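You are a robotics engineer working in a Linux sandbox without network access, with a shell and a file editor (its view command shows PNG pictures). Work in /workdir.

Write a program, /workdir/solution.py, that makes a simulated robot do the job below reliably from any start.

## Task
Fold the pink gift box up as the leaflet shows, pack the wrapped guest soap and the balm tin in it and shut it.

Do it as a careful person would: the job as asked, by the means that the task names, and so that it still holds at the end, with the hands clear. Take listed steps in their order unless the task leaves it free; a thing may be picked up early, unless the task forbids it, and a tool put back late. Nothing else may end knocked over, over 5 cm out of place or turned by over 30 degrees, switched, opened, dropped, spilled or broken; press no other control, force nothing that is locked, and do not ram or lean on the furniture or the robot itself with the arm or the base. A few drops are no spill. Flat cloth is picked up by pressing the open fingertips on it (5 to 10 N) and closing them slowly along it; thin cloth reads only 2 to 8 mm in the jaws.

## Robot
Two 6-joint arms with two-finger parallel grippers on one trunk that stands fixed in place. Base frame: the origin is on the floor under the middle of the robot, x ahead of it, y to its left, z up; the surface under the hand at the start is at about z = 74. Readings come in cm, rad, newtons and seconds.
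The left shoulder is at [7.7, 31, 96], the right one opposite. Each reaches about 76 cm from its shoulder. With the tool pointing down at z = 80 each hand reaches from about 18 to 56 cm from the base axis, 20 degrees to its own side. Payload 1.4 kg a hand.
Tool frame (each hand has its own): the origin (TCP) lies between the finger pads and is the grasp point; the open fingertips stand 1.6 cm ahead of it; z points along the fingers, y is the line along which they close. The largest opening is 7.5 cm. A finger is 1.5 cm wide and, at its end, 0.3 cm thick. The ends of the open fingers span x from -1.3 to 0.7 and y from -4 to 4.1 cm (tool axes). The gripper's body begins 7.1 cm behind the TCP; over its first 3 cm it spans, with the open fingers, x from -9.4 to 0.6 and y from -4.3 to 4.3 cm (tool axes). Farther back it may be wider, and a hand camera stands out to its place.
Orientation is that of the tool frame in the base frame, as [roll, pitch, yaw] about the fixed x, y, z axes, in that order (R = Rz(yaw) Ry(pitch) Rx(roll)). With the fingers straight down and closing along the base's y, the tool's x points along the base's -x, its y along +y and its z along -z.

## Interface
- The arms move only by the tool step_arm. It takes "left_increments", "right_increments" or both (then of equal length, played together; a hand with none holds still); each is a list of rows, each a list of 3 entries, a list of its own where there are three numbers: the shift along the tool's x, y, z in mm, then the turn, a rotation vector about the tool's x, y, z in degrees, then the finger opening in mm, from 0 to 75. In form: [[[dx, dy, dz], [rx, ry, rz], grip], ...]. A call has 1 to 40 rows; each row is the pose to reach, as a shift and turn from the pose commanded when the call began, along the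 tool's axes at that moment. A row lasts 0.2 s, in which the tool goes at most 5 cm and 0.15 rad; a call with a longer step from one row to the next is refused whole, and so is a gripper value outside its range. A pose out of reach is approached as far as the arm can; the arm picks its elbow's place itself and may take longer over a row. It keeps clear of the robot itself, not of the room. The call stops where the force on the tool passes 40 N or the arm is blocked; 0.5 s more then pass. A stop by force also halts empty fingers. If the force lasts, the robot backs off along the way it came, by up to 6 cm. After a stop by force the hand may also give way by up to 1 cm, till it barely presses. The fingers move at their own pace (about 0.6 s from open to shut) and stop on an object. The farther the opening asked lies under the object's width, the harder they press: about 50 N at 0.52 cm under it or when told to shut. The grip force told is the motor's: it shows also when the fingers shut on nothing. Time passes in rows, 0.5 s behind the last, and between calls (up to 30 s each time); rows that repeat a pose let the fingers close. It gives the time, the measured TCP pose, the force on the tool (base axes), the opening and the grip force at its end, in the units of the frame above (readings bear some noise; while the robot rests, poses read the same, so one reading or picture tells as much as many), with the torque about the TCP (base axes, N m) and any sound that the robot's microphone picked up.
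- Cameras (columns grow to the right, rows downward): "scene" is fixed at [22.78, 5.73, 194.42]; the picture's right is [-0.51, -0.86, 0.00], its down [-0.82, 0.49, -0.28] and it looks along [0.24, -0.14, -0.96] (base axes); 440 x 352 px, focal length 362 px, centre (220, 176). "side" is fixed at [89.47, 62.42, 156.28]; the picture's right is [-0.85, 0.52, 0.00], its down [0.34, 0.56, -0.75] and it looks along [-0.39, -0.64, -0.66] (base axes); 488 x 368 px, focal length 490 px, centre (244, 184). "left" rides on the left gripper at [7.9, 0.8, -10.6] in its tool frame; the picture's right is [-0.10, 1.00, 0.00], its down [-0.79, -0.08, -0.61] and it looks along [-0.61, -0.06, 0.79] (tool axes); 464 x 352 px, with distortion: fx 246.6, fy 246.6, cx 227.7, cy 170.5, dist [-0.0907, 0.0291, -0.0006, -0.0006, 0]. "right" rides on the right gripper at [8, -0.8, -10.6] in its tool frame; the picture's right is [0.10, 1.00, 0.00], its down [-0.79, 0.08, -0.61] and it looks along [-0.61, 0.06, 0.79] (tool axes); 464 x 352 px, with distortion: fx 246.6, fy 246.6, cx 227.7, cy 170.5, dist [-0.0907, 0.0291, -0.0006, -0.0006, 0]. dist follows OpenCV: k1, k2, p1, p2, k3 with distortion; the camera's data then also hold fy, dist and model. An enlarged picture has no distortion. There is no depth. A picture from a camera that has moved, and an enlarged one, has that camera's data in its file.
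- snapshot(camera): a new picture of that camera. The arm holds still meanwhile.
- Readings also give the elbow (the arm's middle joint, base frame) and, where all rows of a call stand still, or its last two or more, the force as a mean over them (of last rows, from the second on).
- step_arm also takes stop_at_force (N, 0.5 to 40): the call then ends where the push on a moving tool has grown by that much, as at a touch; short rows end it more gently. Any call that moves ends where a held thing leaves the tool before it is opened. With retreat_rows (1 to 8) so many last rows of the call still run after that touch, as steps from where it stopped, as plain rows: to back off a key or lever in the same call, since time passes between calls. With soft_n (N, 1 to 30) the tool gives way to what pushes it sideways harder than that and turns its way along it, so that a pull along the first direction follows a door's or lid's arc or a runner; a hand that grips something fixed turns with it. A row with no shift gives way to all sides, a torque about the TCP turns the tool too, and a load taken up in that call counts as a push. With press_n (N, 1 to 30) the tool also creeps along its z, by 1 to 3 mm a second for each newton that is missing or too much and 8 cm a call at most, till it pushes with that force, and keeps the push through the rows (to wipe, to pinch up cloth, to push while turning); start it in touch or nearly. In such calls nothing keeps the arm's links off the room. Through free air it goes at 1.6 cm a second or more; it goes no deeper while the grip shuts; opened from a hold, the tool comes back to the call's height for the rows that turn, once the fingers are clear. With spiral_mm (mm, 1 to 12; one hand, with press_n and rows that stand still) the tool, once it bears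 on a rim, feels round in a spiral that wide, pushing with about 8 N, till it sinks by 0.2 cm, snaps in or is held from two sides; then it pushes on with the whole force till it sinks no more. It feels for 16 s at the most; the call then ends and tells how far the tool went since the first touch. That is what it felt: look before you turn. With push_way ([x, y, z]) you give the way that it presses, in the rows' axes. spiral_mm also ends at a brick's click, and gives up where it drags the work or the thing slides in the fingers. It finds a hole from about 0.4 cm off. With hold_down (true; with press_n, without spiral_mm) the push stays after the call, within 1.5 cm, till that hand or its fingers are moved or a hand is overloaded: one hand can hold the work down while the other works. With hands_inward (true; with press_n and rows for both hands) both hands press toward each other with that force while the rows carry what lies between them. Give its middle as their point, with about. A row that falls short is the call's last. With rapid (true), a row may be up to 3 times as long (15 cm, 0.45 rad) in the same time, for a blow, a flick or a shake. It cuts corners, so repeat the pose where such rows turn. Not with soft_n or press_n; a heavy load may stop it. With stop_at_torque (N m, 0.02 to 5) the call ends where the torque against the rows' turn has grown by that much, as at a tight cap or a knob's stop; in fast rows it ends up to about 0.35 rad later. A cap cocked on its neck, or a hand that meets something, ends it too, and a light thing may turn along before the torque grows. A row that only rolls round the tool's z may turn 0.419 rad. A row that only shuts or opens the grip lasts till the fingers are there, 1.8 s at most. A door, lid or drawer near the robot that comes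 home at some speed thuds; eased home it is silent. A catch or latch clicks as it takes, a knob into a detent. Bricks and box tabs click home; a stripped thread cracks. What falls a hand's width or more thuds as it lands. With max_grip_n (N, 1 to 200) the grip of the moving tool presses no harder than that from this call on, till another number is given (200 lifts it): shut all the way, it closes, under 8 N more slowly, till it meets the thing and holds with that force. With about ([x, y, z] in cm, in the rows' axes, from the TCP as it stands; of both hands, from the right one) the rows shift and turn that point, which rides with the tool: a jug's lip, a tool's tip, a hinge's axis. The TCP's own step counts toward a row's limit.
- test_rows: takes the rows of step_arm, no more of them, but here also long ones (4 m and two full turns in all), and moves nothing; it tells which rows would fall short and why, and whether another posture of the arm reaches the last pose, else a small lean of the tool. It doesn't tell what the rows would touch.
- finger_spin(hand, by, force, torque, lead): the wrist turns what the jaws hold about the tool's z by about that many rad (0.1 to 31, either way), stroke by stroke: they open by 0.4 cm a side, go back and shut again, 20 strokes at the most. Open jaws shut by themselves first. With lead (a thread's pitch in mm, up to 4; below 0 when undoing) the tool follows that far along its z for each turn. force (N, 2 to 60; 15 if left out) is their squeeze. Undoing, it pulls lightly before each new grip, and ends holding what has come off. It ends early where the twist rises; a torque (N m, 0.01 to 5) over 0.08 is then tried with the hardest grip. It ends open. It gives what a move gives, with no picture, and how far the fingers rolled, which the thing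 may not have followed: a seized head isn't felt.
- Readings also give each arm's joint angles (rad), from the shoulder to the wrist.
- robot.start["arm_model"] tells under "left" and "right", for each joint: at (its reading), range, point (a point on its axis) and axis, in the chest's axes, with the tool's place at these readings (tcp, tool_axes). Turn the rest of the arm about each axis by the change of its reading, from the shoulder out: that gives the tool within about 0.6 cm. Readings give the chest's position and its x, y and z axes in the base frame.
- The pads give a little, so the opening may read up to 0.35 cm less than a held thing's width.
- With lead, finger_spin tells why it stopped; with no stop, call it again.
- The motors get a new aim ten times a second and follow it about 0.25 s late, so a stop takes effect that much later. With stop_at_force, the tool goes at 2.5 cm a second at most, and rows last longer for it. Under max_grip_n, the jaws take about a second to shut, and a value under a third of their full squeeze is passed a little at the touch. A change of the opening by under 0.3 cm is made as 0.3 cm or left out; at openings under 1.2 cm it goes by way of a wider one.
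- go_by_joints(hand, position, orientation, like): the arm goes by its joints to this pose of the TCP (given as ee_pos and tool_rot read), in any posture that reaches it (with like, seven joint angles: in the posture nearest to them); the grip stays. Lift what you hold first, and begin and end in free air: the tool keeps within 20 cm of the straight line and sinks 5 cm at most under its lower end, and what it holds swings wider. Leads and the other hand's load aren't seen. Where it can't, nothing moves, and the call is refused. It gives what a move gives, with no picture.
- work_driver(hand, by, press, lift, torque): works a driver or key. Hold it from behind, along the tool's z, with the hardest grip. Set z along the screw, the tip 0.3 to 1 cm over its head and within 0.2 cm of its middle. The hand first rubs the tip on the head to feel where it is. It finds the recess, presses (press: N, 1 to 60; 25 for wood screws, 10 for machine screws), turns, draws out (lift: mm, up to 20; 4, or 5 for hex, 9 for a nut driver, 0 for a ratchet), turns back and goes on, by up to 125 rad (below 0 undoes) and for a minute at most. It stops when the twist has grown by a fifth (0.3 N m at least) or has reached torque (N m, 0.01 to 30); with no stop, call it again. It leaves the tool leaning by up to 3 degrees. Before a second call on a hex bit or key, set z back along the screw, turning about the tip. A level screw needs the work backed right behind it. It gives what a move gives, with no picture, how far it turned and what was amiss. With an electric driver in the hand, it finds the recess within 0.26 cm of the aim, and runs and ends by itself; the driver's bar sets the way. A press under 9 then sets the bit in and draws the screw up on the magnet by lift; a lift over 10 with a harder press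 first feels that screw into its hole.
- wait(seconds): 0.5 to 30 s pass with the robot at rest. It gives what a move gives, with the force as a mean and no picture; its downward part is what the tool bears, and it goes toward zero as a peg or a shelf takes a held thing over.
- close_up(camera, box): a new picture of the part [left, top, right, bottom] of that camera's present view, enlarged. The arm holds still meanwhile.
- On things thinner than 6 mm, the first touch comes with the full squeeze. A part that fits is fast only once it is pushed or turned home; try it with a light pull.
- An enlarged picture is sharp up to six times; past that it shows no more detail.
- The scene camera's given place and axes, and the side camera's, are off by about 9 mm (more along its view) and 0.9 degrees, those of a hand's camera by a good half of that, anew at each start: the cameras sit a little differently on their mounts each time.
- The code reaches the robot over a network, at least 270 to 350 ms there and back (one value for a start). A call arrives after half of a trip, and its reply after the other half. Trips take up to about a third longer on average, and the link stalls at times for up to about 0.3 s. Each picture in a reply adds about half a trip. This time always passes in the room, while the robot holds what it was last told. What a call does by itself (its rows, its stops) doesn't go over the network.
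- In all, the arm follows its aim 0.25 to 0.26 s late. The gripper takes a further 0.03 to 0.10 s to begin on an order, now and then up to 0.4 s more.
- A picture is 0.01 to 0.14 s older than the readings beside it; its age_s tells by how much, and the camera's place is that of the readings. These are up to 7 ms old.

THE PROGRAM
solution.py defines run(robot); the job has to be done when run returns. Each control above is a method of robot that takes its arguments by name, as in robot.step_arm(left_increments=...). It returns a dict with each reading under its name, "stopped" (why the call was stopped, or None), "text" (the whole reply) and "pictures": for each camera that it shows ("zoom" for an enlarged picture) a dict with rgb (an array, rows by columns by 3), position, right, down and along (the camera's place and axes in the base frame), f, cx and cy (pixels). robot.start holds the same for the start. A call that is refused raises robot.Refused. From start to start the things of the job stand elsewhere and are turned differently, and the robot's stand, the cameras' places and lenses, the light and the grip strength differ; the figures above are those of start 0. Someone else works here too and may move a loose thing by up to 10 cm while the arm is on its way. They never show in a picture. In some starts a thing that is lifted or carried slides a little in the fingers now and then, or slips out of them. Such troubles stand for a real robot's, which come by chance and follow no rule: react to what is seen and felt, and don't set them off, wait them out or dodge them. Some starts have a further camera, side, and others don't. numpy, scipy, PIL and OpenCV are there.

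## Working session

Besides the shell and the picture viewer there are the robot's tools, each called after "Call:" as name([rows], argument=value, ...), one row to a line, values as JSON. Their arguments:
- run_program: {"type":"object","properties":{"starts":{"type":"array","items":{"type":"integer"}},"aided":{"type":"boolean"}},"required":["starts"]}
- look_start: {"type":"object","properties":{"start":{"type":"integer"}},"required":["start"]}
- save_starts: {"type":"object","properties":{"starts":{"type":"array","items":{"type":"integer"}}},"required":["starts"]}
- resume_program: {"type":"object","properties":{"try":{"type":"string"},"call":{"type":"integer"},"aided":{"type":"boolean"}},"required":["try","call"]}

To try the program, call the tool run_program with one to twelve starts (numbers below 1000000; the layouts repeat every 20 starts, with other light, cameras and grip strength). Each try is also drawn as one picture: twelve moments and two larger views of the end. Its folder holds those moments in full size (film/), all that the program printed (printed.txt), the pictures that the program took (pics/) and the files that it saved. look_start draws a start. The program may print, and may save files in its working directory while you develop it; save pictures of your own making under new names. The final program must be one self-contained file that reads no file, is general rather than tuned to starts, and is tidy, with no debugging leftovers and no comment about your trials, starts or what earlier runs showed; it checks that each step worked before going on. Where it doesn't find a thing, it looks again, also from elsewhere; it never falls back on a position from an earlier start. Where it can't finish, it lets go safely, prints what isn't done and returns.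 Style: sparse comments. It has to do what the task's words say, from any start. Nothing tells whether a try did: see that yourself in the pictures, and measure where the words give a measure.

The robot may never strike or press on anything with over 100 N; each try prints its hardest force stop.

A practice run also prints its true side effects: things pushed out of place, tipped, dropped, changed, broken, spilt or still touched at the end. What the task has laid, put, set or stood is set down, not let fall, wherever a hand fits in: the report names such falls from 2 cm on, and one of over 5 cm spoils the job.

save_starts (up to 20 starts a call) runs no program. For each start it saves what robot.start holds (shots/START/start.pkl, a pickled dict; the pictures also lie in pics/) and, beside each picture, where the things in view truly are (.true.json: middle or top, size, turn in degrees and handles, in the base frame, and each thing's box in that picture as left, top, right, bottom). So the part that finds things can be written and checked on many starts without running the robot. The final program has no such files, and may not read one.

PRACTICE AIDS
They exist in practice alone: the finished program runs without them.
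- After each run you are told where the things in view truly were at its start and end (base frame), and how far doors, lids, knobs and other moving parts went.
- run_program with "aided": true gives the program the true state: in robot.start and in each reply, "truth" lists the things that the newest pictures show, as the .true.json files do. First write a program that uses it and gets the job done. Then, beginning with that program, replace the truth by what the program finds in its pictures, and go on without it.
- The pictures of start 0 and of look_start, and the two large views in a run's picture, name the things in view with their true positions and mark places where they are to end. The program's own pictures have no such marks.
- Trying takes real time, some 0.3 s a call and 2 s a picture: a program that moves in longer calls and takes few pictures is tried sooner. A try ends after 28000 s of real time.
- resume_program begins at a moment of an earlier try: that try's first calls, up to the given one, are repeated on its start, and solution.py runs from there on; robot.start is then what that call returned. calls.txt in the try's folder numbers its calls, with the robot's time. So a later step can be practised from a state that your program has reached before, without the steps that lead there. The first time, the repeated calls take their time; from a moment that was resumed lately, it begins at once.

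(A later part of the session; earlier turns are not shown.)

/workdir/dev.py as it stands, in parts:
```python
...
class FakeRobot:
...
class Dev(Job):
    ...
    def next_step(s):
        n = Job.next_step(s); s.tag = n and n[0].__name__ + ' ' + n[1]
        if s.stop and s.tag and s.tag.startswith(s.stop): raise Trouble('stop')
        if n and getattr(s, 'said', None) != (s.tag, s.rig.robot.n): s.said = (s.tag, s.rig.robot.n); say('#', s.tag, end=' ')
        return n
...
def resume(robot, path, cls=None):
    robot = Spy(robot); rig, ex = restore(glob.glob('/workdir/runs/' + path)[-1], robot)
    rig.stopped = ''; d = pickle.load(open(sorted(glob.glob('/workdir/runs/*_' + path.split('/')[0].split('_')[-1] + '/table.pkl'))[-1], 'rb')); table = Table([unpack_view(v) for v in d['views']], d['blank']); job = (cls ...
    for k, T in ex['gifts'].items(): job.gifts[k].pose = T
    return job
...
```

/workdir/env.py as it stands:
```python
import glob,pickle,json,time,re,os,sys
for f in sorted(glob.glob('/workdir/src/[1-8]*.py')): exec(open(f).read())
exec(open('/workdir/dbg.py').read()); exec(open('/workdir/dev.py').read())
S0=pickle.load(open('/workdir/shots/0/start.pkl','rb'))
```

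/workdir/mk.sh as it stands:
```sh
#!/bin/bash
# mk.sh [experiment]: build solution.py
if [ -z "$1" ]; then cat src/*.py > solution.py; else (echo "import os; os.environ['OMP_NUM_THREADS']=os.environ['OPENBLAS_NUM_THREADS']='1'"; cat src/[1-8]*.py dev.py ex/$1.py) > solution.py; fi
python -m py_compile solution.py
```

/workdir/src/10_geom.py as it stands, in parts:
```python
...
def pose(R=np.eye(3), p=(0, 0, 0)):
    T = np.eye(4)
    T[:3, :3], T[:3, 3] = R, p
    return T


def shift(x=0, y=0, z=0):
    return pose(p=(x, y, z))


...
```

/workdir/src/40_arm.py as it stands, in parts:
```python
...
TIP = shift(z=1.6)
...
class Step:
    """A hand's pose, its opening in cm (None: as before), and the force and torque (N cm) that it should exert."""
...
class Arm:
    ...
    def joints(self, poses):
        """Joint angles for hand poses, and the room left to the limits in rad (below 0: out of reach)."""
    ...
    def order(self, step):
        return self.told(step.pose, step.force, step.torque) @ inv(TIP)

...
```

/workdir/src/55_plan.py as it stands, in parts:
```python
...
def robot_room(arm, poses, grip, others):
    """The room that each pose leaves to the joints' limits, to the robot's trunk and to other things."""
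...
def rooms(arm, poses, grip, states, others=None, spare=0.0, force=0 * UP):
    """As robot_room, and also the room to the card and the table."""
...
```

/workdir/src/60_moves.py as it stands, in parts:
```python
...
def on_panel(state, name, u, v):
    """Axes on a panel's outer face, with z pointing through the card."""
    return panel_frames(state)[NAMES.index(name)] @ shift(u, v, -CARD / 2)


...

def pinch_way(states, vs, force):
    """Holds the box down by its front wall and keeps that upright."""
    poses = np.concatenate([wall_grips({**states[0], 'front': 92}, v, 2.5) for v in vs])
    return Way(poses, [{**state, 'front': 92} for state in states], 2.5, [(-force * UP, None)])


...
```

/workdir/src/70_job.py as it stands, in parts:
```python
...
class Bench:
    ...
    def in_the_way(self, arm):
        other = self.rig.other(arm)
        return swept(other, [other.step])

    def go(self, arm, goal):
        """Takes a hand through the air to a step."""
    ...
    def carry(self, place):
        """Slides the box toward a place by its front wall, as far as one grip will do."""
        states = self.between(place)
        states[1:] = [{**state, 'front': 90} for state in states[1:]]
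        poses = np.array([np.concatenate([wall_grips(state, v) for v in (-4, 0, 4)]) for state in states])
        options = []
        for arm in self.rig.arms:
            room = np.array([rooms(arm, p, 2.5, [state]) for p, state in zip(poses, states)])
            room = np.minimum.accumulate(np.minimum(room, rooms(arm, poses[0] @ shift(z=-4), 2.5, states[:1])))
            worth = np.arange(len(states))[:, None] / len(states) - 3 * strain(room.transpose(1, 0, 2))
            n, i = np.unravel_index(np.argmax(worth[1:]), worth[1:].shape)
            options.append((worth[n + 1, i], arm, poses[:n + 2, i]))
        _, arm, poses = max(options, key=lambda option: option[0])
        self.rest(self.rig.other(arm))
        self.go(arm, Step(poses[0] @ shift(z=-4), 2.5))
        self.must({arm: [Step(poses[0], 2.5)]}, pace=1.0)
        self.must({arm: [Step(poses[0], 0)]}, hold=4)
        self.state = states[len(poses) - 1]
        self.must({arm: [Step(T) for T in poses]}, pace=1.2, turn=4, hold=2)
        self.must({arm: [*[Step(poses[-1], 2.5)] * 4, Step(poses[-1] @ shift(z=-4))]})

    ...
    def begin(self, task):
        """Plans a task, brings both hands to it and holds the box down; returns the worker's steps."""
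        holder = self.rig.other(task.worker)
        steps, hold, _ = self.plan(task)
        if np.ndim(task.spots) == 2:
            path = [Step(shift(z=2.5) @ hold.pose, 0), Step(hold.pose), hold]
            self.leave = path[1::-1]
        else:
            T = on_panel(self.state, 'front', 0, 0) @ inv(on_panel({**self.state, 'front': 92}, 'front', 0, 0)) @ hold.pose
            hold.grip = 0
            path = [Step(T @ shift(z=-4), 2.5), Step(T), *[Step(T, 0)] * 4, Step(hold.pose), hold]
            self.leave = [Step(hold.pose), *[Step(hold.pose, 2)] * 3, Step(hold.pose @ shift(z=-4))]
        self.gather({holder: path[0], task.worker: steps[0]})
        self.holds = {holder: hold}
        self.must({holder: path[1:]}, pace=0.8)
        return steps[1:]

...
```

```bash
cd /workdir && cat dev.py; sed -n 2p runs/076_start0/log.txt | cut -c1-900; cat mock.py | head -70
```

```text
# ---- development harness (not part of the final program)
import pickle, os, sys, time
np.set_printoptions(precision=2, suppress=True, linewidth=170)
GIFT_NAMES = {'soap': 'wrapped guest soap', 'tin': 'balm tin'}
def say(*a, **k):
    with open('log.txt', 'a') as f: print(*a, **k, file=f)
class Spy:
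    def __init__(s, robot):
        s._r = robot; s.start = robot.start; s.Refused = robot.Refused; s.n = 0; s.T = {}; s.log = []; s.clock = 0; s.seen(robot.start)
    def seen(s, r):
        for t in r.get('truth', []) or []: s.T[t['name'].replace('pink gift box', 'box').strip()] = dict(t, n=s.n)
        s.clock = r.get('clock', s.clock)
    def __getattr__(s, name):
        def f(**kw):
            r = getattr(s._r, name)(**kw); s.n += 1; s.seen(r); s.last = r
            if name in ('step_arm', 'wait'):
                for l in r['text'].split('\n'):
                    if l.strip() and not l.startswith(('clock', 'left_', 'right_', 'chest', 'right joints', 'left joints')) and 'so far' not in l: say(f' [{s.n}]>>', l.replace('out of reach, approached as far as the arm can','OOR').replace('; the commanded pose is now the measured one','')[:110], end=' ')
            if 'box' in s.T:
                with open('trace.txt', 'a') as f: f.write(f"{s.n} {s.clock:.0f} {name} " + fmt(s.truth()) + ''.join(' | %s %s %.0f' % (k[-4:], np.array(s.T[k]['centre']), s.T[k]['yaw']) for k in GIFT_NAMES.values() if k in s.T) + '\n')
            return r
        return f
    def angles(s):
        short = lambda k: k[4:].replace('left ', 'L').replace('right ', 'R').replace(' wall', '').replace('wall ', '').replace('front ear', 'fe').replace('back ear', 'be').replace('lid ', '').replace(' flap', '')
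        return ' '.join(f"{short(k)}={t['now']:.0f}" + ('?' if t['n'] < s.n - 1 else '') for k, t in s.T.items() if 'now' in t and abs(t['now']) > .7)
    def truth(s):
        b = s.T['box']; st = dict(x=b['centre'][0], y=b['centre'][1], yaw=wrap(b['yaw'] + 90))
        for k, t in s.T.items():
            if 'now' in t:
                w = k[4:].split(); side = {'left': 'L', 'right': 'R'}.get(w[0], '')
                if side: w = w[1:]
                nm = ' '.join(w[:2]) if 'ear' in w else 'top' if 'top' in w else 'wing' if 'wing' in w else 'tuck' if 'tuck' in w else w[0]
                if nm + side in PANELS: st[nm + side] = t['now']
        F = panel_frames(dict(st, x=0, y=0, yaw=0)); A = [0j]; B = [complex(*b['centre'][:2])]
        for k, i, c in (('lid', 'lid', (17.92, 0)), ('left inner wall', 'innerL', (0, 19.66)), ('right inner wall', 'innerR', (0, -19.66)), ('left outer wall', 'outerL', (0, 12.24)), ('right outer wall', 'outerR', (0, -12.24)), ('front wall', 'front', (-9.05, 0)), ('back wall', 'back', (9.05, 0))):
            t = s.T.get('box ' + k)
            if t and t['n'] == b['n'] and i in ('outerL', 'outerR', 'front', 'back'): A.append(complex(*apply(F[NAMES.index(i)], (*c, 0))[:2])); B.append(complex(*t['centre'][:2]))
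        if len(A) > 2:
            A = np.array(A); B = np.array(B); r = np.sum((B - B.mean()) * np.conj(A - A.mean())); st['yaw'] += np.clip(wrap(np.degrees(np.angle(r)) - st['yaw']), -.5, .5)
        return st
    def box(s):
        st = s.truth(); T = s.T['gauge']['T'] @ box_axes(st)
        return dict(st, x=T[0, 3], y=T[1, 3], yaw=np.degrees(np.arctan2(T[1, 0], T[0, 0])))
    def set_gauge(s, box): s.T['gauge'] = dict(T=box_axes(box) @ inv(box_axes(s.truth())))
def freeze(o):
    d = dict(o.__dict__); d.pop('robot', None); d.pop('rig', None); d.pop('table', None); return d
def ck_key(rig): return ' '.join('%.2f' % v for a in rig.arms for v in np.insert(a.q, 2, 0))
def checkpoint(name, rig, **extra):
    arms = [dict(freeze(a), step=a.step.__dict__) for a in rig.arms]
    d = {k: v for k, v in freeze(rig).items() if k not in ('left', 'right', 'arms')}
    pickle.dump(dict(arms=arms, rig=d, extra=extra, n=rig.robot.n, T=rig.robot.T), open(f'ck_{name}.pkl', 'wb'))
    open(f'ck_{name}.key', 'w').write(ck_key(rig))
    pass
def restore(path, robot):
    c = pickle.load(open(path, 'rb')); rig = Rig.__new__(Rig); rig.__dict__.update(c['rig']); rig.robot = robot
    arms = []
    for d in c['arms']:
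        a = Arm.__new__(Arm); a.__dict__.update(d); a.step = Step(**a.step); a.skews = np.cross(np.eye(3), a.axes[:, None]); arms.append(a)
    rig.left, rig.right = rig.arms = tuple(arms); robot.n = c['n']; robot.T = {**c['T'], **robot.T}
    return rig, c['extra']
def tipin(arm, state): return (inv(box_axes(state)) @ arm.now())[:3, 3]
def fmt(st): return ' '.join(f'{k}={v:.1f}' if k in ('x', 'y', 'yaw') else f'{k}={v:.0f}' for k, v in st.items() if abs(v) > .7)
def tell(steps, room, state=None, every=1):
    B = inv(box_axes(state)) if state else np.eye(4)
    for s, r in list(zip(steps, room))[::every]:
        T = B @ s.pose; z = T[:3, 2]; tilt = np.degrees(np.arccos(-z[2])); az = np.degrees(np.arctan2(z[1], z[0]))
        S = (rz(az) @ ry(-tilt) @ DOWN).T @ T[:3, :3]
        print('  p%5.1f%6.1f%5.1f az%5.0f tilt%3.0f spin%5.0f' % (*T[:3, 3], az, tilt, np.degrees(np.arctan2(S[1, 0], S[0, 0]))), np.minimum(r, 2).round(1))
class FakeRobot:
    Refused = Exception
    def __init__(s, st): s.start = st

def thaw(cls, d):
    o = cls.__new__(cls); o.__dict__.update(d); return o
def pack_view(v): return dict(rgb=v.rgb, T=v.T, f=v.f, dist=v.dist, cx=v.centre[0] + .5, cy=v.centre[1] + .5, hidden=v.hidden)
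def unpack_view(d):
    v = View(d, d['T']); v.hidden = d['hidden']; return v
def short(k): return k.replace('front ear', 'fe').replace('back ear', 'be').replace('outer', 'o').replace('inner', 'i').replace('top', 't').replace('wing', 'w')
def diff(a, b, tol=1.5): return ' '.join(f'{k}={v:.1f}' if k in PLACE else f'{short(k)}={v:.0f}' for k, v in a.items() if abs(v - b.get(k, 0)) > (.3 if k in 'xy' else tol))
class Dev(Job):
    use_truth = True; stop = None; tag = ''
    def true_state(s): return {**dict.fromkeys(NAMES[1:], 0.), **s.rig.robot.box()}
    def observe(s):
        views = s.views(); r = s.rig.robot; truth = s.true_state()
        pickle.dump(dict(tag=s.tag, seen=s.seen, expected=s.state, truth=truth, views=[pack_view(v) for v in views], gifts=s.true_gifts()), open(f'obs_{r.n:04d}.pkl', 'wb'))
        if s.use_truth: new = truth
        else:
            new = s.estimate(views); err = {k: new[k] - truth[k] for k in new}
            say('\n   err', ' '.join(f'{short(k)}={v:.1f}' for k, v in err.items() if abs(v) > (.2 if k in 'xy' else .8 if k == 'yaw' else 4)), end='')
        say('\n  =>', diff(truth, s.seen), f'[n{r.n} t{r.clock:.0f}]'); s.state = s.seen = new; s.ck()
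    def true_gifts(s):
        r = s.rig.robot
        return {k: r.T['gauge']['T'] @ pose(rz(r.T[n]['yaw']), np.r_[r.T[n]['centre'][:2], r.T[n]['foot_top_z'][0]]) for k, n in GIFT_NAMES.items() if n in r.T}
    def find(s, gift, arm=None):
        if arm is None:
            guess = s.true_gifts().get(gift.name, shift(40, 22, 74.4)); pts = apply(guess, cuboid((-9, 9), (-9, 9), (0,)))
            s.go(s.left, watch_step(s.left, pts, s.state, s.in_the_way(s.left), s.rig.scene_pose[:3, 3], 0, 65))
            views = [s.rig.look_down(guess[:3, 3], 40), s.rig.look(s.left)]
        else: views = [s.rig.look(arm)]
        pickle.dump(dict(name=gift.name, truth=s.true_state(), views=[pack_view(v) for v in views], gifts=s.true_gifts()), open(f'gift_{s.rig.robot.n:04d}.pkl', 'wb'))
        gift.pose = s.true_gifts()[gift.name]; say(' gift', gift.pose[:3, 3].round(1), end='')
    def next_step(s):
        n = Job.next_step(s); s.tag = n and n[0].__name__ + ' ' + n[1]
        if s.stop and s.tag and s.tag.startswith(s.stop): raise Trouble('stop')
        if n and getattr(s, 'said', None) != (s.tag, s.rig.robot.n): s.said = (s.tag, s.rig.robot.n); say('#', s.tag, end=' ')
        return n
    def drag(s, place): say('drag', np.round(place), end=' '); Job.drag(s, place)
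    def carry(s, place): say('carry', np.round(place), end=' '); Job.carry(s, place)
    def begin(s, task):
        room = s.plan(task)[2]; say('room', room[:-1].min(0).round(1), room[-1].round(1), end=' '); return Job.begin(s, task)
    def follow(s, worker, steps, pace=.8, feel=False):
        s.following = (worker, s.true_state())
        try: Job.follow(s, worker, steps, pace, feel)
        finally: s.following = None
    following = None
    def must(s, paths, **o):
        try: Job.must(s, paths, **o)
        finally:
            if s.following:
                t = s.true_state(); name = s.tag.split(' ', 1)[1]; keys = {'inner': ['outer' + name[-1], 'top' + name[-1], name], 'lid': ['lid', 'tuck'], 'tuck': ['lid', 'tuck']}.get(name.rstrip('LR'), [name])
                say('/'.join('%.0f' % t[k] for k in keys), end=' ')
    def back_off(s): say('\n  !! back off', end=' '); Job.back_off(s)
    def ck(s):
        d = {k: v for k, v in s.__dict__.items() if k in ('state', 'seen', 'done', 'tries')}
        checkpoint(f'{s.rig.robot.n:04d}', s.rig, job=d, gifts={k: g.pose for k, g in s.gifts.items()})
def resume(robot, path, cls=None):
    robot = Spy(robot); rig, ex = restore(glob.glob('/workdir/runs/' + path)[-1], robot)
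    rig.stopped = ''; d = pickle.load(open(sorted(glob.glob('/workdir/runs/*_' + path.split('/')[0].split('_')[-1] + '/table.pkl'))[-1], 'rb')); table = Table([unpack_view(v) for v in d['views']], d['blank']); job = (cls or Dev)(rig, ex['job']['state'], table); job.__dict__.update(ex['job'])
    for k, T in ex['gifts'].items(): job.gifts[k].pose = T
    return job
def fresh(robot, cls=None):
    robot = Spy(robot); rig = Rig(robot); first = rig.look_down(); rig.rest(); cal = Calibration(rig); blank = cal.run()
    robot.set_gauge(blank); first.T = rig.scene_pose; views = [first, rig.look_down()]; say('cal misfit %.2f' % cal.misfit, fmt(blank), 'gauge', twist(robot.T['gauge']['T']))
    pickle.dump(dict(views=[pack_view(v) for v in views], blank=blank), open('table.pkl', 'wb'))
    job = (cls or Dev)(rig, blank, Table(views, blank)); job.ck(); return job
def finish(job):
    try: job.run(); print('DONE', end=' '); job.rest(*job.rig.arms)
    except Trouble as t: print('FAILED', t, end=' ')
    print(job.tag, f't={job.rig.robot.clock:.0f} n={job.rig.robot.n} cpu={time.process_time():.0f}', {k: v for k, v in job.tries.items() if v > 1})
import glob
def auto_resume(robot, run='*', cls=None):
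    q = np.array([*robot.start['left_joint angles'], *robot.start['right_joint angles']])
    fs = sorted(glob.glob(f'/workdir/runs/{run}/ck_*.key'))[::-1]; f = min(fs, key=lambda f: round(abs(np.array(open(f).read().split(), float) - q).max(), 2))
    say('resumed', f); return resume(robot, f[len('/workdir/runs/'):-3] + 'pkl', cls)
# roll_side innerL room [0.4 0.5 2.  0.3] [0.4 3.3 0.4 1.1]  [428]>> right hand OOR: row 6 (row 6: joint 6 at its end (1 is at the shoulder); short by 0.9 cm and 0.0 rad)  [430]>> right hand OOR: row 6 (row 6: joint 6 at its end (1 is at the shoulder); short by 1.0 cm and 0.0 rad)  [432]>> right hand OOR: row 6 (row 6: joint 6 at its end (1 is at the shoulder); short by 0.9 cm and 0.0 rad) 
# kinematic dry run: python mock.py RUN/ck_x.pkl [ex]   (catches Python errors only)
exec(open('/workdir/env.py').read())
os.makedirs('/tmp/mock',exist_ok=True); os.chdir('/tmp/mock'); os.system('rm -rf /tmp/mock/*')
class Mock:
    Refused=Exception
    def __init__(s): s.start=S0; s.t=0
    def reply(s,**k):
        r=dict(clock=s.t,text='',stopped=None,pictures={**S0['pictures'],'zoom':S0['pictures']['scene']})
        for a in job.rig.arms:
            T=a.aim; q=a.joints(T@TIP)[0]; T=a.chain(q)[0]; g=a.step.grip
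            if g==0 and 'pack' in (job.tag or ''): g=job.gifts[job.tag[5:]].size[1]
            r.update({a.name+'_joint angles':np.insert(q,2,0),a.name+'_ee_pos':T[:3,3],a.name+'_tool_rot':Rotation.from_matrix(T[:3,:3]).as_euler('xyz'),a.name+'_width':g,a.name+'_wrist_force':[0,0,0]})
        if 'lock' in (job.tag or ''): r['text']='click click'
        return r
    def step_arm(s,**k): s.t+=1; r=s.reply(); r['pictures']={}; return r
    snapshot=close_up=wait=reply
class Dry(Dev):
    def true_state(s): return dict(s.state)
    def ck(s): ck_key(s.rig)
job=resume(Mock(),sys.argv[1],Dry)
finish(job); print(open('log.txt').read()[-int(sys.argv[2]) if len(sys.argv)>2 else -1500:])
```

```bash
cd /workdir && cat env.py; sed -n 425,432p runs/076_start0/calls.txt | cut -c1-200; cat > t36.py <<'E'
exec(open('/workdir/env.py').read())
os.makedirs('/tmp/mock',exist_ok=True); os.chdir('/tmp/mock')
job=resume(FakeRobot(S0),sys.argv[1])
print(job.right.range.T)
class P(Exception): pass
def play(rows,**k):
    for arm,r in rows.items():
        for s in r: print(arm.name, s.pose[:3,3].round(1), arm.joints(s.pose)[0], arm.joints(arm.order(s)@TIP)[0], '%.2f'%arm.joints(arm.order(s)@TIP)[1])
    raise P
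job.rig.play=play
st,name=job.next_step()
try: st(name)
except P: pass
E
python t36.py 073_start0/ck_0426.pkl | tail -50
```

```text
import glob,pickle,json,time,re,os,sys
for f in sorted(glob.glob('/workdir/src/[1-8]*.py')): exec(open(f).read())
exec(open('/workdir/dbg.py').read()); exec(open('/workdir/dev.py').read())
S0=pickle.load(open('/workdir/shots/0/start.pkl','rb'))
425 937.2 s snapshot
426 937.8 s snapshot
427 941.2 s step_arm
428 943.5 s step_arm
429 945.7 s step_arm
430 947.7 s step_arm
431 949.9 s step_arm
432 951.9 s step_arm
[[-2.58 -1.54  0.03 -1.54  0.03 -2.06]
 [ 3.02  2.06  3.05  1.54  3.11  2.06]]
right [ 28.5 -33.6 102. ] [-0.03 -0.69  2.19  1.1   1.49 -1.6 ] [ 0.   -0.69  2.17  1.07  1.49 -1.61] 0.45
right [ 29.5 -32.6  99.3] [-0.05 -0.6   2.22  1.06  1.41 -1.62] [-0.02 -0.6   2.2   1.03  1.42 -1.63] 0.43
right [ 30.2 -31.5  96.6] [-0.06 -0.5   2.24  1.03  1.34 -1.64] [-0.03 -0.5   2.23  0.99  1.34 -1.65] 0.41
right [ 30.6 -30.5  94. ] [-0.08 -0.41  2.27  0.99  1.26 -1.66] [-0.05 -0.41  2.26  0.95  1.26 -1.67] 0.39
right [ 30.6 -29.5  91.3] [-0.09 -0.31  2.3   0.95  1.19 -1.68] [-0.07 -0.31  2.29  0.92  1.19 -1.69] 0.37
right [ 30.4 -28.4  88.8] [-0.11 -0.21  2.33  0.91  1.11 -1.7 ] [-0.08 -0.22  2.32  0.88  1.11 -1.71] 0.35
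right [ 29.8 -27.3  86.5] [-0.12 -0.11  2.35  0.87  1.04 -1.72] [-0.1  -0.12  2.35  0.84  1.03 -1.73] 0.33
right [ 29.8 -27.3  86.5] [-0.12 -0.11  2.35  0.87  1.04 -1.72] [-0.1  -0.12  2.35  0.84  1.03 -1.73] 0.33
right [ 29.8 -27.3  86.5] [-0.12 -0.11  2.35  0.87  1.04 -1.72] [-0.1  -0.12  2.35  0.84  1.03 -1.73] 0.33
```

```bash
cd /workdir && cat > t36.py <<'E'
exec(open('/workdir/env.py').read())
os.makedirs('/tmp/mock',exist_ok=True); os.chdir('/tmp/mock')
job=resume(FakeRobot(S0),sys.argv[1])
class P(Exception): pass
n=[0]
def play(rows,**k):
    n[0]+=1
    for arm,r in rows.items():
        if n[0]>1:
          for s in r: T=arm.order(s)@TIP; print(arm.name, s.pose[:3,3].round(1), s.grip, arm.joints(T)[0], robot_room(arm,T[None],s.grip,job.in_the_way(arm)).T)
        arm.step=r[-1]
    if n[0]>1: raise P
    return True
job.rig.play=play
st,name=job.next_step()
try: st(name)
except P: pass
E
python t36.py 073_start0/ck_0426.pkl | tail -50; grep -h -o 'joint 6 at[^)]*)[^)]*)' runs/*/printed.txt runs/*/log.txt | sort | uniq -c | sort -rn | head
```

```text
right [ 29.8 -28.5  85.3] 2.5 [-0.15 -0.08  2.36  0.82  1.03 -1.79] [[1.07 3.3  2.  ]]
right [ 29.8 -29.6  84.2] 2.5 [-0.2  -0.04  2.38  0.79  1.03 -1.85] [[0.84 3.15 2.  ]]
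right [ 29.8 -30.8  83. ] 2.5 [-0.25  0.01  2.39  0.77  1.04 -1.91] [[0.61 3.03 2.  ]]
right [ 29.8 -31.9  81.9] 2.5 [-0.3   0.06  2.39  0.74  1.04 -1.96] [[0.38 2.94 2.  ]]
right [ 29.8 -33.4  81.9] 2.5 [-0.36  0.09  2.36  0.78  1.04 -2.03] [[0.1  2.94 2.  ]]
right [ 29.8 -34.9  81.9] 2.5 [-0.42  0.12  2.33  0.81  1.05 -2.1 ] [[-0.17  2.94  2.  ]]
right [ 29.8 -34.9  81.9] 2.5 [-0.42  0.12  2.33  0.81  1.05 -2.1 ] [[-0.17  2.94  2.  ]]
      6 joint 6 at its end (1 is at the shoulder); short by 0.9 cm and 0.0 rad)
      2 joint 6 at its end (1 is at the shoulder); short by 1.0 cm and 0.0 rad)
      1 joint 6 at its end (1 is at the shoulder); short by 1.7 cm and 0.035 rad)
      1 joint 6 at its end (1 is at the shoulder); short by 1.1 cm and 0.0 rad)
      1 joint 6 at its end (1 is at the shoulder); short by 0.7 cm and 0.105 rad)
      1 joint 6 at its end (1 is at the shoulder); short by 0.4 cm and 0.017 rad)
```

```bash
cd /workdir && python - <<'E'
import re
p='src/60_moves.py'; s=open(p).read()
s=s.replace('''def pinch_way(states, vs, force):''','''def off_wall(state):
    """The shift that draws the fingers up off the front wall."""
    return shift(*-3.6 * on_panel(state, 'front', 0, 0)[:3, 0])


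def pinch_way(states, vs, force):''')
open(p,'w').write(s)
p='src/70_job.py'; s=open(p).read()
s=s.replace("rooms(arm, poses[0] @ shift(z=-4), 2.5, states[:1])","rooms(arm, off_wall(states[0]) @ poses[0], 2.5, states[:1])")
s=s.replace("self.go(arm, Step(poses[0] @ shift(z=-4), 2.5))","self.go(arm, Step(off_wall(self.state) @ poses[0], 2.5))")
s=s.replace("Step(poses[-1] @ shift(z=-4))]})","Step(off_wall(self.state) @ poses[-1])]})")
s=s.replace("path = [Step(T @ shift(z=-4), 2.5), Step(T)","path = [Step(off_wall(self.state) @ T, 2.5), Step(T)")
s=s.replace("Step(hold.pose @ shift(z=-4))]","Step(shift(z=3.6) @ hold.pose)]")
open(p,'w').write(s)
E
./mk.sh go && python mock.py 073_start0/ck_0426.pkl 1800 | cut -c1-200
```

```text
DONE None t=251 n=722 cpu=32 {}
90/90 90/90/90 90/90/90 90/90/90 90/90/90 90/90/90 90/90/90 90/90/90 90/90/90 
  => front=90 back=90 feL=90 beL=90 oL=90 tL=90 iL=90 [n464 t35]
# lock_side topL  [465]>> click click  [466]>> click click  [467]>> click click  [468]>> click click  [469]>> click click  [470]>> click click  [471]>> click click 
  =>  [n474 t42]
# raise_side outerR carry [ 40. -15.   0.] 
  => x=40.0 y=-15.0 [n486 t51]
room [0.7 3.4 2.  0.6] [1.  2.2 0.5 0.4] 45 45 45 45 45 45 45 45 45 45 45 45 45 45 45 45 45 45 45 45 45 45 45 45 45 
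  => oR=45 [n522 t84]
# roll_side innerR room [1.3 1.9 2.  0.2] [1.3 4.2 1.1 0.5] 90/90/90 90/90/90 90/90/90 90/90/90 90/90/90 90/90/90 90/90/90 90/90/90 90/90/90 90/90/90 90/90/90 
  => beR=90 oR=90 tR=90 iR=90 [n551 t110]
# lock_side topR  [552]>> click click  [553]>> click click  [554]>> click click  [555]>> click click  [556]>> click click  [557]>> click click  [558]>> click click 
  =>  [n561 t117]
# pack tin  gift [43.4 11.7 74.4] gift [43.4 11.7 74.4]
  =>  [n581 t131]
# pack soap  gift [47.  20.4 74.4] gift [47.  20.4 74.4]
  =>  [n601 t145]
# fold_wing wingL room [1.1 4.1 1.3 1.3] [1.6 4.  2.  0.7] 90 90 90 90 90 90 90 90 90 90 90 90 90 
  => wL=90 [n625 t166]
# fold_wing wingR room [1.2 2.7 2.  1.3] [0.8 4.  1.6 0.3] 90 90 90 90 90 90 90 90 90 90 90 90 90 
  => wR=90 [n649 t187]
# lower_lid lid room [1.2 1.5 2.  1.4] [1.2 5.1 1.5 1.5] 48/1 48/1 48/1 48/1 48/1 48/1 48/1 48/1 48/1 48/1 
  => lid=48 [n670 t205]
# crease_tuck tuck room [1.8 2.5 2.  1.2] [1.2 5.1 1.2 2.8] 46/53 46/53 46/53 46/53 46/53 46/53 46/53 46/53 46/53 46/53 46/53 46/53 46/53 46/53 
  => lid=46 tuck=53 [n695 t227]
# tuck_in tuck room [1.9 1.8 2.  2.1] [1.1 5.5 1.2 2.7] 91/88 91/88 91/88 91/88 91/88 91/88 91/88 91/88 91/88 91/88 91/88 91/88 91/88 91/88 
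  => lid=91 tuck=88 [n720 t249]
```

Call:
resume_program(try="073_start0", call=426, aided=true)

```text
start 0: the program ran to its end; ended at 1202 s after 128 calls; force stops 0; side effects: none; picture: runs/077_start0/film.png
truly, at the start (base frame, cm): pink gift box middle [34.4, -16.0, 74.1], turned -79.0 degrees; wrapped guest soap middle [47.0, 21.3, 75.4], turned -112.0 degrees; pink gift box inside top [34.8, -15.9, 74.3], turned -79.0 degrees; balm tin middle [43.5, 12.5, 75.3], turned -112.0 degrees; pink gift box back wall middle [43.3, -14.3, 74.1], turned to -0.0 degrees (shut 90.0, open 0.0); pink gift box front wall middle [25.5, -17.7, 74.1], turned to 0.0 degrees (shut 90.0, open 0.0); pink gift box right outer wall middle [36.7, -28.0, 74.1], turned to -0.0 degrees (shut 90.0, open 0.0); pink gift box right back ear middle [45.2, -25.1, 74.1], turned to 0.0 degrees (shut 90.0, open 0.0); pink gift box left outer wall middle [32.1, -3.9, 74.1], turned to -0.0 degrees (shut 90.0, open 0.0); pink gift box left back ear middle [41.1, -3.5, 74.1], turned to 0.0 degrees (shut 90.0, open 0.0); pink gift box right front ear middle [27.7, -28.5, 74.1], turned to -0.0 degrees (shut 90.0, open 0.0); pink gift box right wall top middle [37.4, -31.7, 74.1], turned to 0.0 degrees (shut 90.0, open 0.0); pink gift box left front ear middle [23.6, -6.8, 74.1], turned to -0.0 degrees (shut 90.0, open 0.0); pink gift box lid middle [52.0, -12.6, 74.1], turned to -0.0 degrees (shut 90.0, open 0.0); pink gift box left wall top middle [31.4, -0.3, 74.1], turned to 0.0 degrees (shut 90.0, open 0.0); pink gift box right inner wall middle [38.1, -35.3, 74.1], turned to 0.0 degrees (shut 90.0, open 0.0)
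truly, at the end (base frame, cm): pink gift box middle [37.6, -27.0, 74.1], turned -91.0 degrees; wrapped guest soap middle [47.0, 21.3, 75.4], turned -112.0 degrees; pink gift box inside top [38.0, -27.0, 74.3], turned -91.0 degrees; balm tin middle [43.5, 12.5, 75.3], turned -112.0 degrees; pink gift box tuck flap middle [44.0, -27.1, 94.9], turned to 0.8 degrees (shut 90.0, open 0.0); pink gift box right lid wing middle [43.5, -37.3, 86.4], turned to 0.1 degrees (shut 90.0, open 0.0); pink gift box lid middle [43.8, -27.1, 86.4], turned to 1.3 degrees (shut 90.0, open 0.0); pink gift box left inner wall middle [37.9, -15.6, 82.2], turned to 81.1 degrees (shut 90.0, open 0.0); pink gift box right front ear middle [34.0, -35.4, 77.6], turned to 88.6 degrees (shut 90.0, open 0.0); pink gift box left lid wing middle [44.0, -16.9, 86.4], turned to 0.2 degrees (shut 90.0, open 0.0); pink gift box left wall top middle [37.9, -13.5, 79.6], turned to 4.7 degrees (shut 90.0, open 0.0); pink gift box front wall middle [31.7, -26.8, 77.5], turned to 84.7 degrees (shut 90.0, open 0.0); pink gift box left front ear middle [34.4, -18.2, 77.6], turned to 84.9 degrees (shut 90.0, open 0.0); pink gift box right back ear middle [40.8, -35.8, 77.5], turned to 82.7 degrees (shut 90.0, open 0.0); pink gift box left outer wall middle [37.9, -15.9, 76.7], turned to 48.9 degrees (shut 90.0, open 0.0); pink gift box right outer wall middle [37.4, -39.2, 74.2], turned to 0.3 degrees (shut 90.0, open 0.0)
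truly, parts that move: pink gift box back wall turns from 90 (shut) to 0 (open) degrees: -0 at the start, -0 to 91.9 on the way, 87.1 at the end; pink gift box front wall turns from 90 (shut) to 0 (open) degrees: 0 at the start, 0 to 92.4 on the way, 84.7 at the end; pink gift box right outer wall turns from 90 (shut) to 0 (open) degrees: -0 at the start, -0 to 5.4 on the way, 0.3 at the end; pink gift box right back ear turns from 90 (shut) to 0 (open) degrees: 0 at the start, 0 to 82.9 on the way, 82.7 at the end; pink gift box left outer wall turns from 90 (shut) to 0 (open) degrees: -0 at the start, -0 to 90.4 on the way, 48.9 at the end; pink gift box left back ear turns from 90 (shut) to 0 (open) degrees: 0 at the start, 0 to 124.1 on the way, 84 at the end; pink gift box right front ear turns from 90 (shut) to 0 (open) degrees: -0 at the start, -0 to 88.7 on the way, 88.6 at the end; pink gift box right wall top turns from 90 (shut) to 0 (open) degrees: 0 at the start, 0 to 0.2 on the way, 0.2 at the end
FAILED roll side (innerL) did not work roll_side innerL t=1200 n=554 cpu=5 {('roll_side', 'innerL'): 4}
```

```bash
cd /workdir && cat runs/077_start0/log.txt | cut -c1-700; sed -n '1,32p' runs/077_start0/trace.txt | cut -d'|' -f1 | cut -c1-170
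```

```text
resumed /workdir/runs/073_start0/ck_0426.key
# roll_side innerL room [0.4 0.5 2.  0.3] [0.4 3.3 0.4 1.1] 45/3/1 44/3/1 43/3/1 43/3/1 43/3/1 43/3/1 43/3/1 43/3/1 68/3/1 90/7/4 90/45/12 90/67/20 90/69/38 90/71/56 90/71/70 90/72/83 89/70/93 90/72/101 
  => back=85 beL=85 oL=51 tL=41 iL=69 [n471 t1026]
# roll_side innerL room [0.5 0.6 2.  0.6] [0.5 3.3 0.5 1. ] 50/41/69 50/41/69 50/41/69 50/41/69 50/41/69 50/41/69 50/41/69 50/41/69 50/41/69 70/41/69 76/40/69 68/42/75 77/27/90 80/5/111 81/-7/122 82/-6/121 83/-11/125 84/-14/128 
  => back=88 beL=87 tL=5 iL=81 x=36.8 y=-27.7 yaw=-2.4 [n513 t1116]
# roll_side innerL room [0.4 0.8 2.  0.6] [0.6 3.4 0.6 0.9] 50/5/81 50/5/81 50/5/81 50/5/81 50/5/81 50/5/81 50/5/81 50/5/81 50/5/81 72/13/93 69/15/102 70/15/102 70/15/102 71/15/102 71/15/102 71/15/102 71/14/102 71/14/102 
  => beL=84 oL=49 [n554 t1200]
# roll_side innerL 
427 941 step_arm x=37.2 y=-26.2 yaw=1.7 back=67 front=84 back earR=83 outerL=45 back earL=83 front earR=89 front earL=85 topL=3 innerL=1 tuck=1 
428 944 step_arm x=37.2 y=-26.2 yaw=1.7 back=67 front=84 back earR=83 outerL=45 back earL=83 front earR=89 front earL=85 topL=3 innerL=1 tuck=1 
429 945 step_arm x=37.2 y=-26.2 yaw=1.7 back=67 front=84 back earR=83 outerL=45 back earL=83 front earR=89 front earL=85 topL=3 innerL=1 tuck=1 
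430 948 step_arm x=37.2 y=-26.2 yaw=1.8 back=67 front=84 back earR=83 outerL=45 back earL=83 front earR=89 front earL=85 topL=3 innerL=1 tuck=1 
431 950 step_arm x=37.2 y=-26.2 yaw=1.8 back=67 front=84 back earR=83 outerL=45 back earL=83 front earR=89 front earL=85 topL=3 innerL=1 tuck=1 
432 952 step_arm x=37.2 y=-26.2 yaw=1.8 back=67 front=84 back earR=83 outerL=45 back earL=83 front earR=89 front earL=85 topL=3 innerL=1 tuck=1 
433 953 step_arm x=37.2 y=-26.2 yaw=1.8 back=67 front=84 back earR=83 outerL=45 back earL=83 front earR=89 front earL=85 topL=3 innerL=1 tuck=1 
434 958 step_arm x=37.2 y=-26.3 yaw=1.3 back=68 front=92 back earR=83 outerL=45 back earL=83 front earR=89 front earL=85 topL=3 innerL=1 tuck=1 
435 960 step_arm x=37.2 y=-26.3 yaw=1.3 back=72 front=92 back earR=83 outerL=45 back earL=83 front earR=89 front earL=85 topL=3 innerL=1 tuck=1 
436 961 step_arm x=37.2 y=-26.3 yaw=1.3 back=79 front=92 back earR=83 outerL=44 back earL=83 front earR=89 front earL=85 topL=3 innerL=1 tuck=1 
437 963 step_arm x=37.2 y=-26.3 yaw=1.3 back=89 front=92 back earR=83 outerL=43 back earL=85 front earR=89 front earL=85 topL=3 innerL=1 tuck=1 
438 965 step_arm x=37.2 y=-26.3 yaw=1.5 back=89 front=92 back earR=83 outerL=43 back earL=88 front earR=89 front earL=85 lid=5 topL=3 innerL=1 wingL=5 tuck=1 
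439 966 step_arm x=37.2 y=-26.3 yaw=1.2 back=89 front=92 back earR=83 outerL=43 back earL=88 front earR=89 front earL=85 lid=3 topL=3 innerL=1 wingL=2 tuck=1 
440 968 step_arm x=37.2 y=-26.3 yaw=1.2 back=89 front=92 back earR=83 outerL=43 back earL=86 front earR=89 front earL=85 lid=2 topL=3 innerL=1 wingL=2 tuck=1 
441 970 step_arm x=37.2 y=-26.3 yaw=1.3 back=89 front=92 back earR=83 outerL=43 back earL=84 front earR=89 front earL=85 lid=2 topL=3 innerL=1 wingL=2 tuck=1 
442 972 step_arm x=37.2 y=-26.3 yaw=1.3 back=89 front=92 back earR=83 outerL=43 back earL=84 front earR=89 front earL=88 lid=2 topL=3 innerL=1 wingL=2 tuck=1 
443 975 step_arm x=37.2 y=-26.3 yaw=1.3 back=89 front=92 back earR=83 outerL=43 back earL=84 front earR=89 front earL=88 lid=2 topL=3 innerL=1 wingL=2 tuck=1 
444 976 step_arm x=37.2 y=-26.3 yaw=1.3 back=89 front=92 back earR=83 outerL=43 back earL=84 front earR=89 front earL=88 lid=2 topL=3 innerL=1 wingL=2 tuck=1 
445 977 step_arm x=37.2 y=-26.3 yaw=1.3 back=89 front=92 back earR=83 outerL=43 back earL=84 front earR=89 front earL=88 lid=2 topL=3 innerL=1 wingL=2 tuck=1 
446 979 step_arm x=37.2 y=-26.3 yaw=1.3 back=89 front=92 back earR=83 outerL=43 back earL=84 front earR=89 front earL=88 lid=2 topL=3 innerL=1 wingL=2 tuck=1 
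447 981 step_arm x=37.2 y=-26.3 yaw=1.3 back=87 front=92 back earR=83 outerL=68 back earL=87 front earR=89 front earL=89 lid=2 topL=3 innerL=1 wingL=2 tuck=1 
448 983 step_arm x=37.2 y=-26.3 yaw=1.4 back=87 front=92 back earR=83 outerL=90 back earL=90 front earR=89 front earL=90 lid=2 topL=7 innerL=4 wingL=2 tuck=1 
449 985 step_arm x=37.3 y=-26.3 yaw=0.9 back=87 front=92 back earR=83 outerL=90 back earL=90 front earR=89 front earL=90 lid=2 topL=45 innerL=12 wingL=1 tuck=1 
450 987 step_arm x=37.3 y=-26.3 yaw=0.9 back=87 front=92 back earR=83 outerL=90 back earL=90 front earR=89 front earL=90 lid=2 topL=67 innerL=20 wingL=1 tuck=1 
451 989 step_arm x=37.3 y=-26.3 yaw=0.9 back=87 front=91 back earR=83 outerL=90 back earL=90 front earR=89 front earL=90 lid=2 topL=69 innerL=38 wingL=1 tuck=1 
452 991 step_arm x=37.3 y=-26.3 yaw=0.9 back=87 front=91 back earR=83 outerL=90 back earL=90 front earR=89 front earL=90 lid=2 topL=71 innerL=56 wingL=1 tuck=1 
453 992 step_arm x=37.3 y=-26.3 yaw=0.9 back=87 front=91 back earR=83 outerL=90 back earL=90 front earR=89 front earL=90 lid=2 topL=71 innerL=70 wingL=1 tuck=1 
454 993 step_arm x=37.3 y=-26.3 yaw=0.9 back=87 front=91 back earR=83 outerL=90 back earL=90 front earR=89 front earL=90 lid=2 topL=72 innerL=83 wingL=1 tuck=1 
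455 995 step_arm x=37.3 y=-26.3 yaw=0.7 back=87 front=91 back earR=83 outerL=89 back earL=89 front earR=89 front earL=90 lid=2 topL=70 innerL=93 wingL=1 tuck=1 
456 996 step_arm x=37.3 y=-26.3 yaw=0.7 back=87 front=91 back earR=83 outerL=90 back earL=90 front earR=89 front earL=90 lid=2 topL=72 innerL=101 wingL=1 tuck=1 
457 998 step_arm x=37.3 y=-26.3 yaw=0.9 back=85 front=91 back earR=83 outerL=90 back earL=90 front earR=89 front earL=90 lid=2 topL=68 innerL=112 wingL=1 tuck=1 
458 1001 step_arm x=37.3 y=-26.3 yaw=0.7 back=85 front=91 back earR=83 outerL=90 back earL=90 front earR=89 front earL=90 lid=2 topL=65 innerL=115 wingL=1 tuck=1 
```

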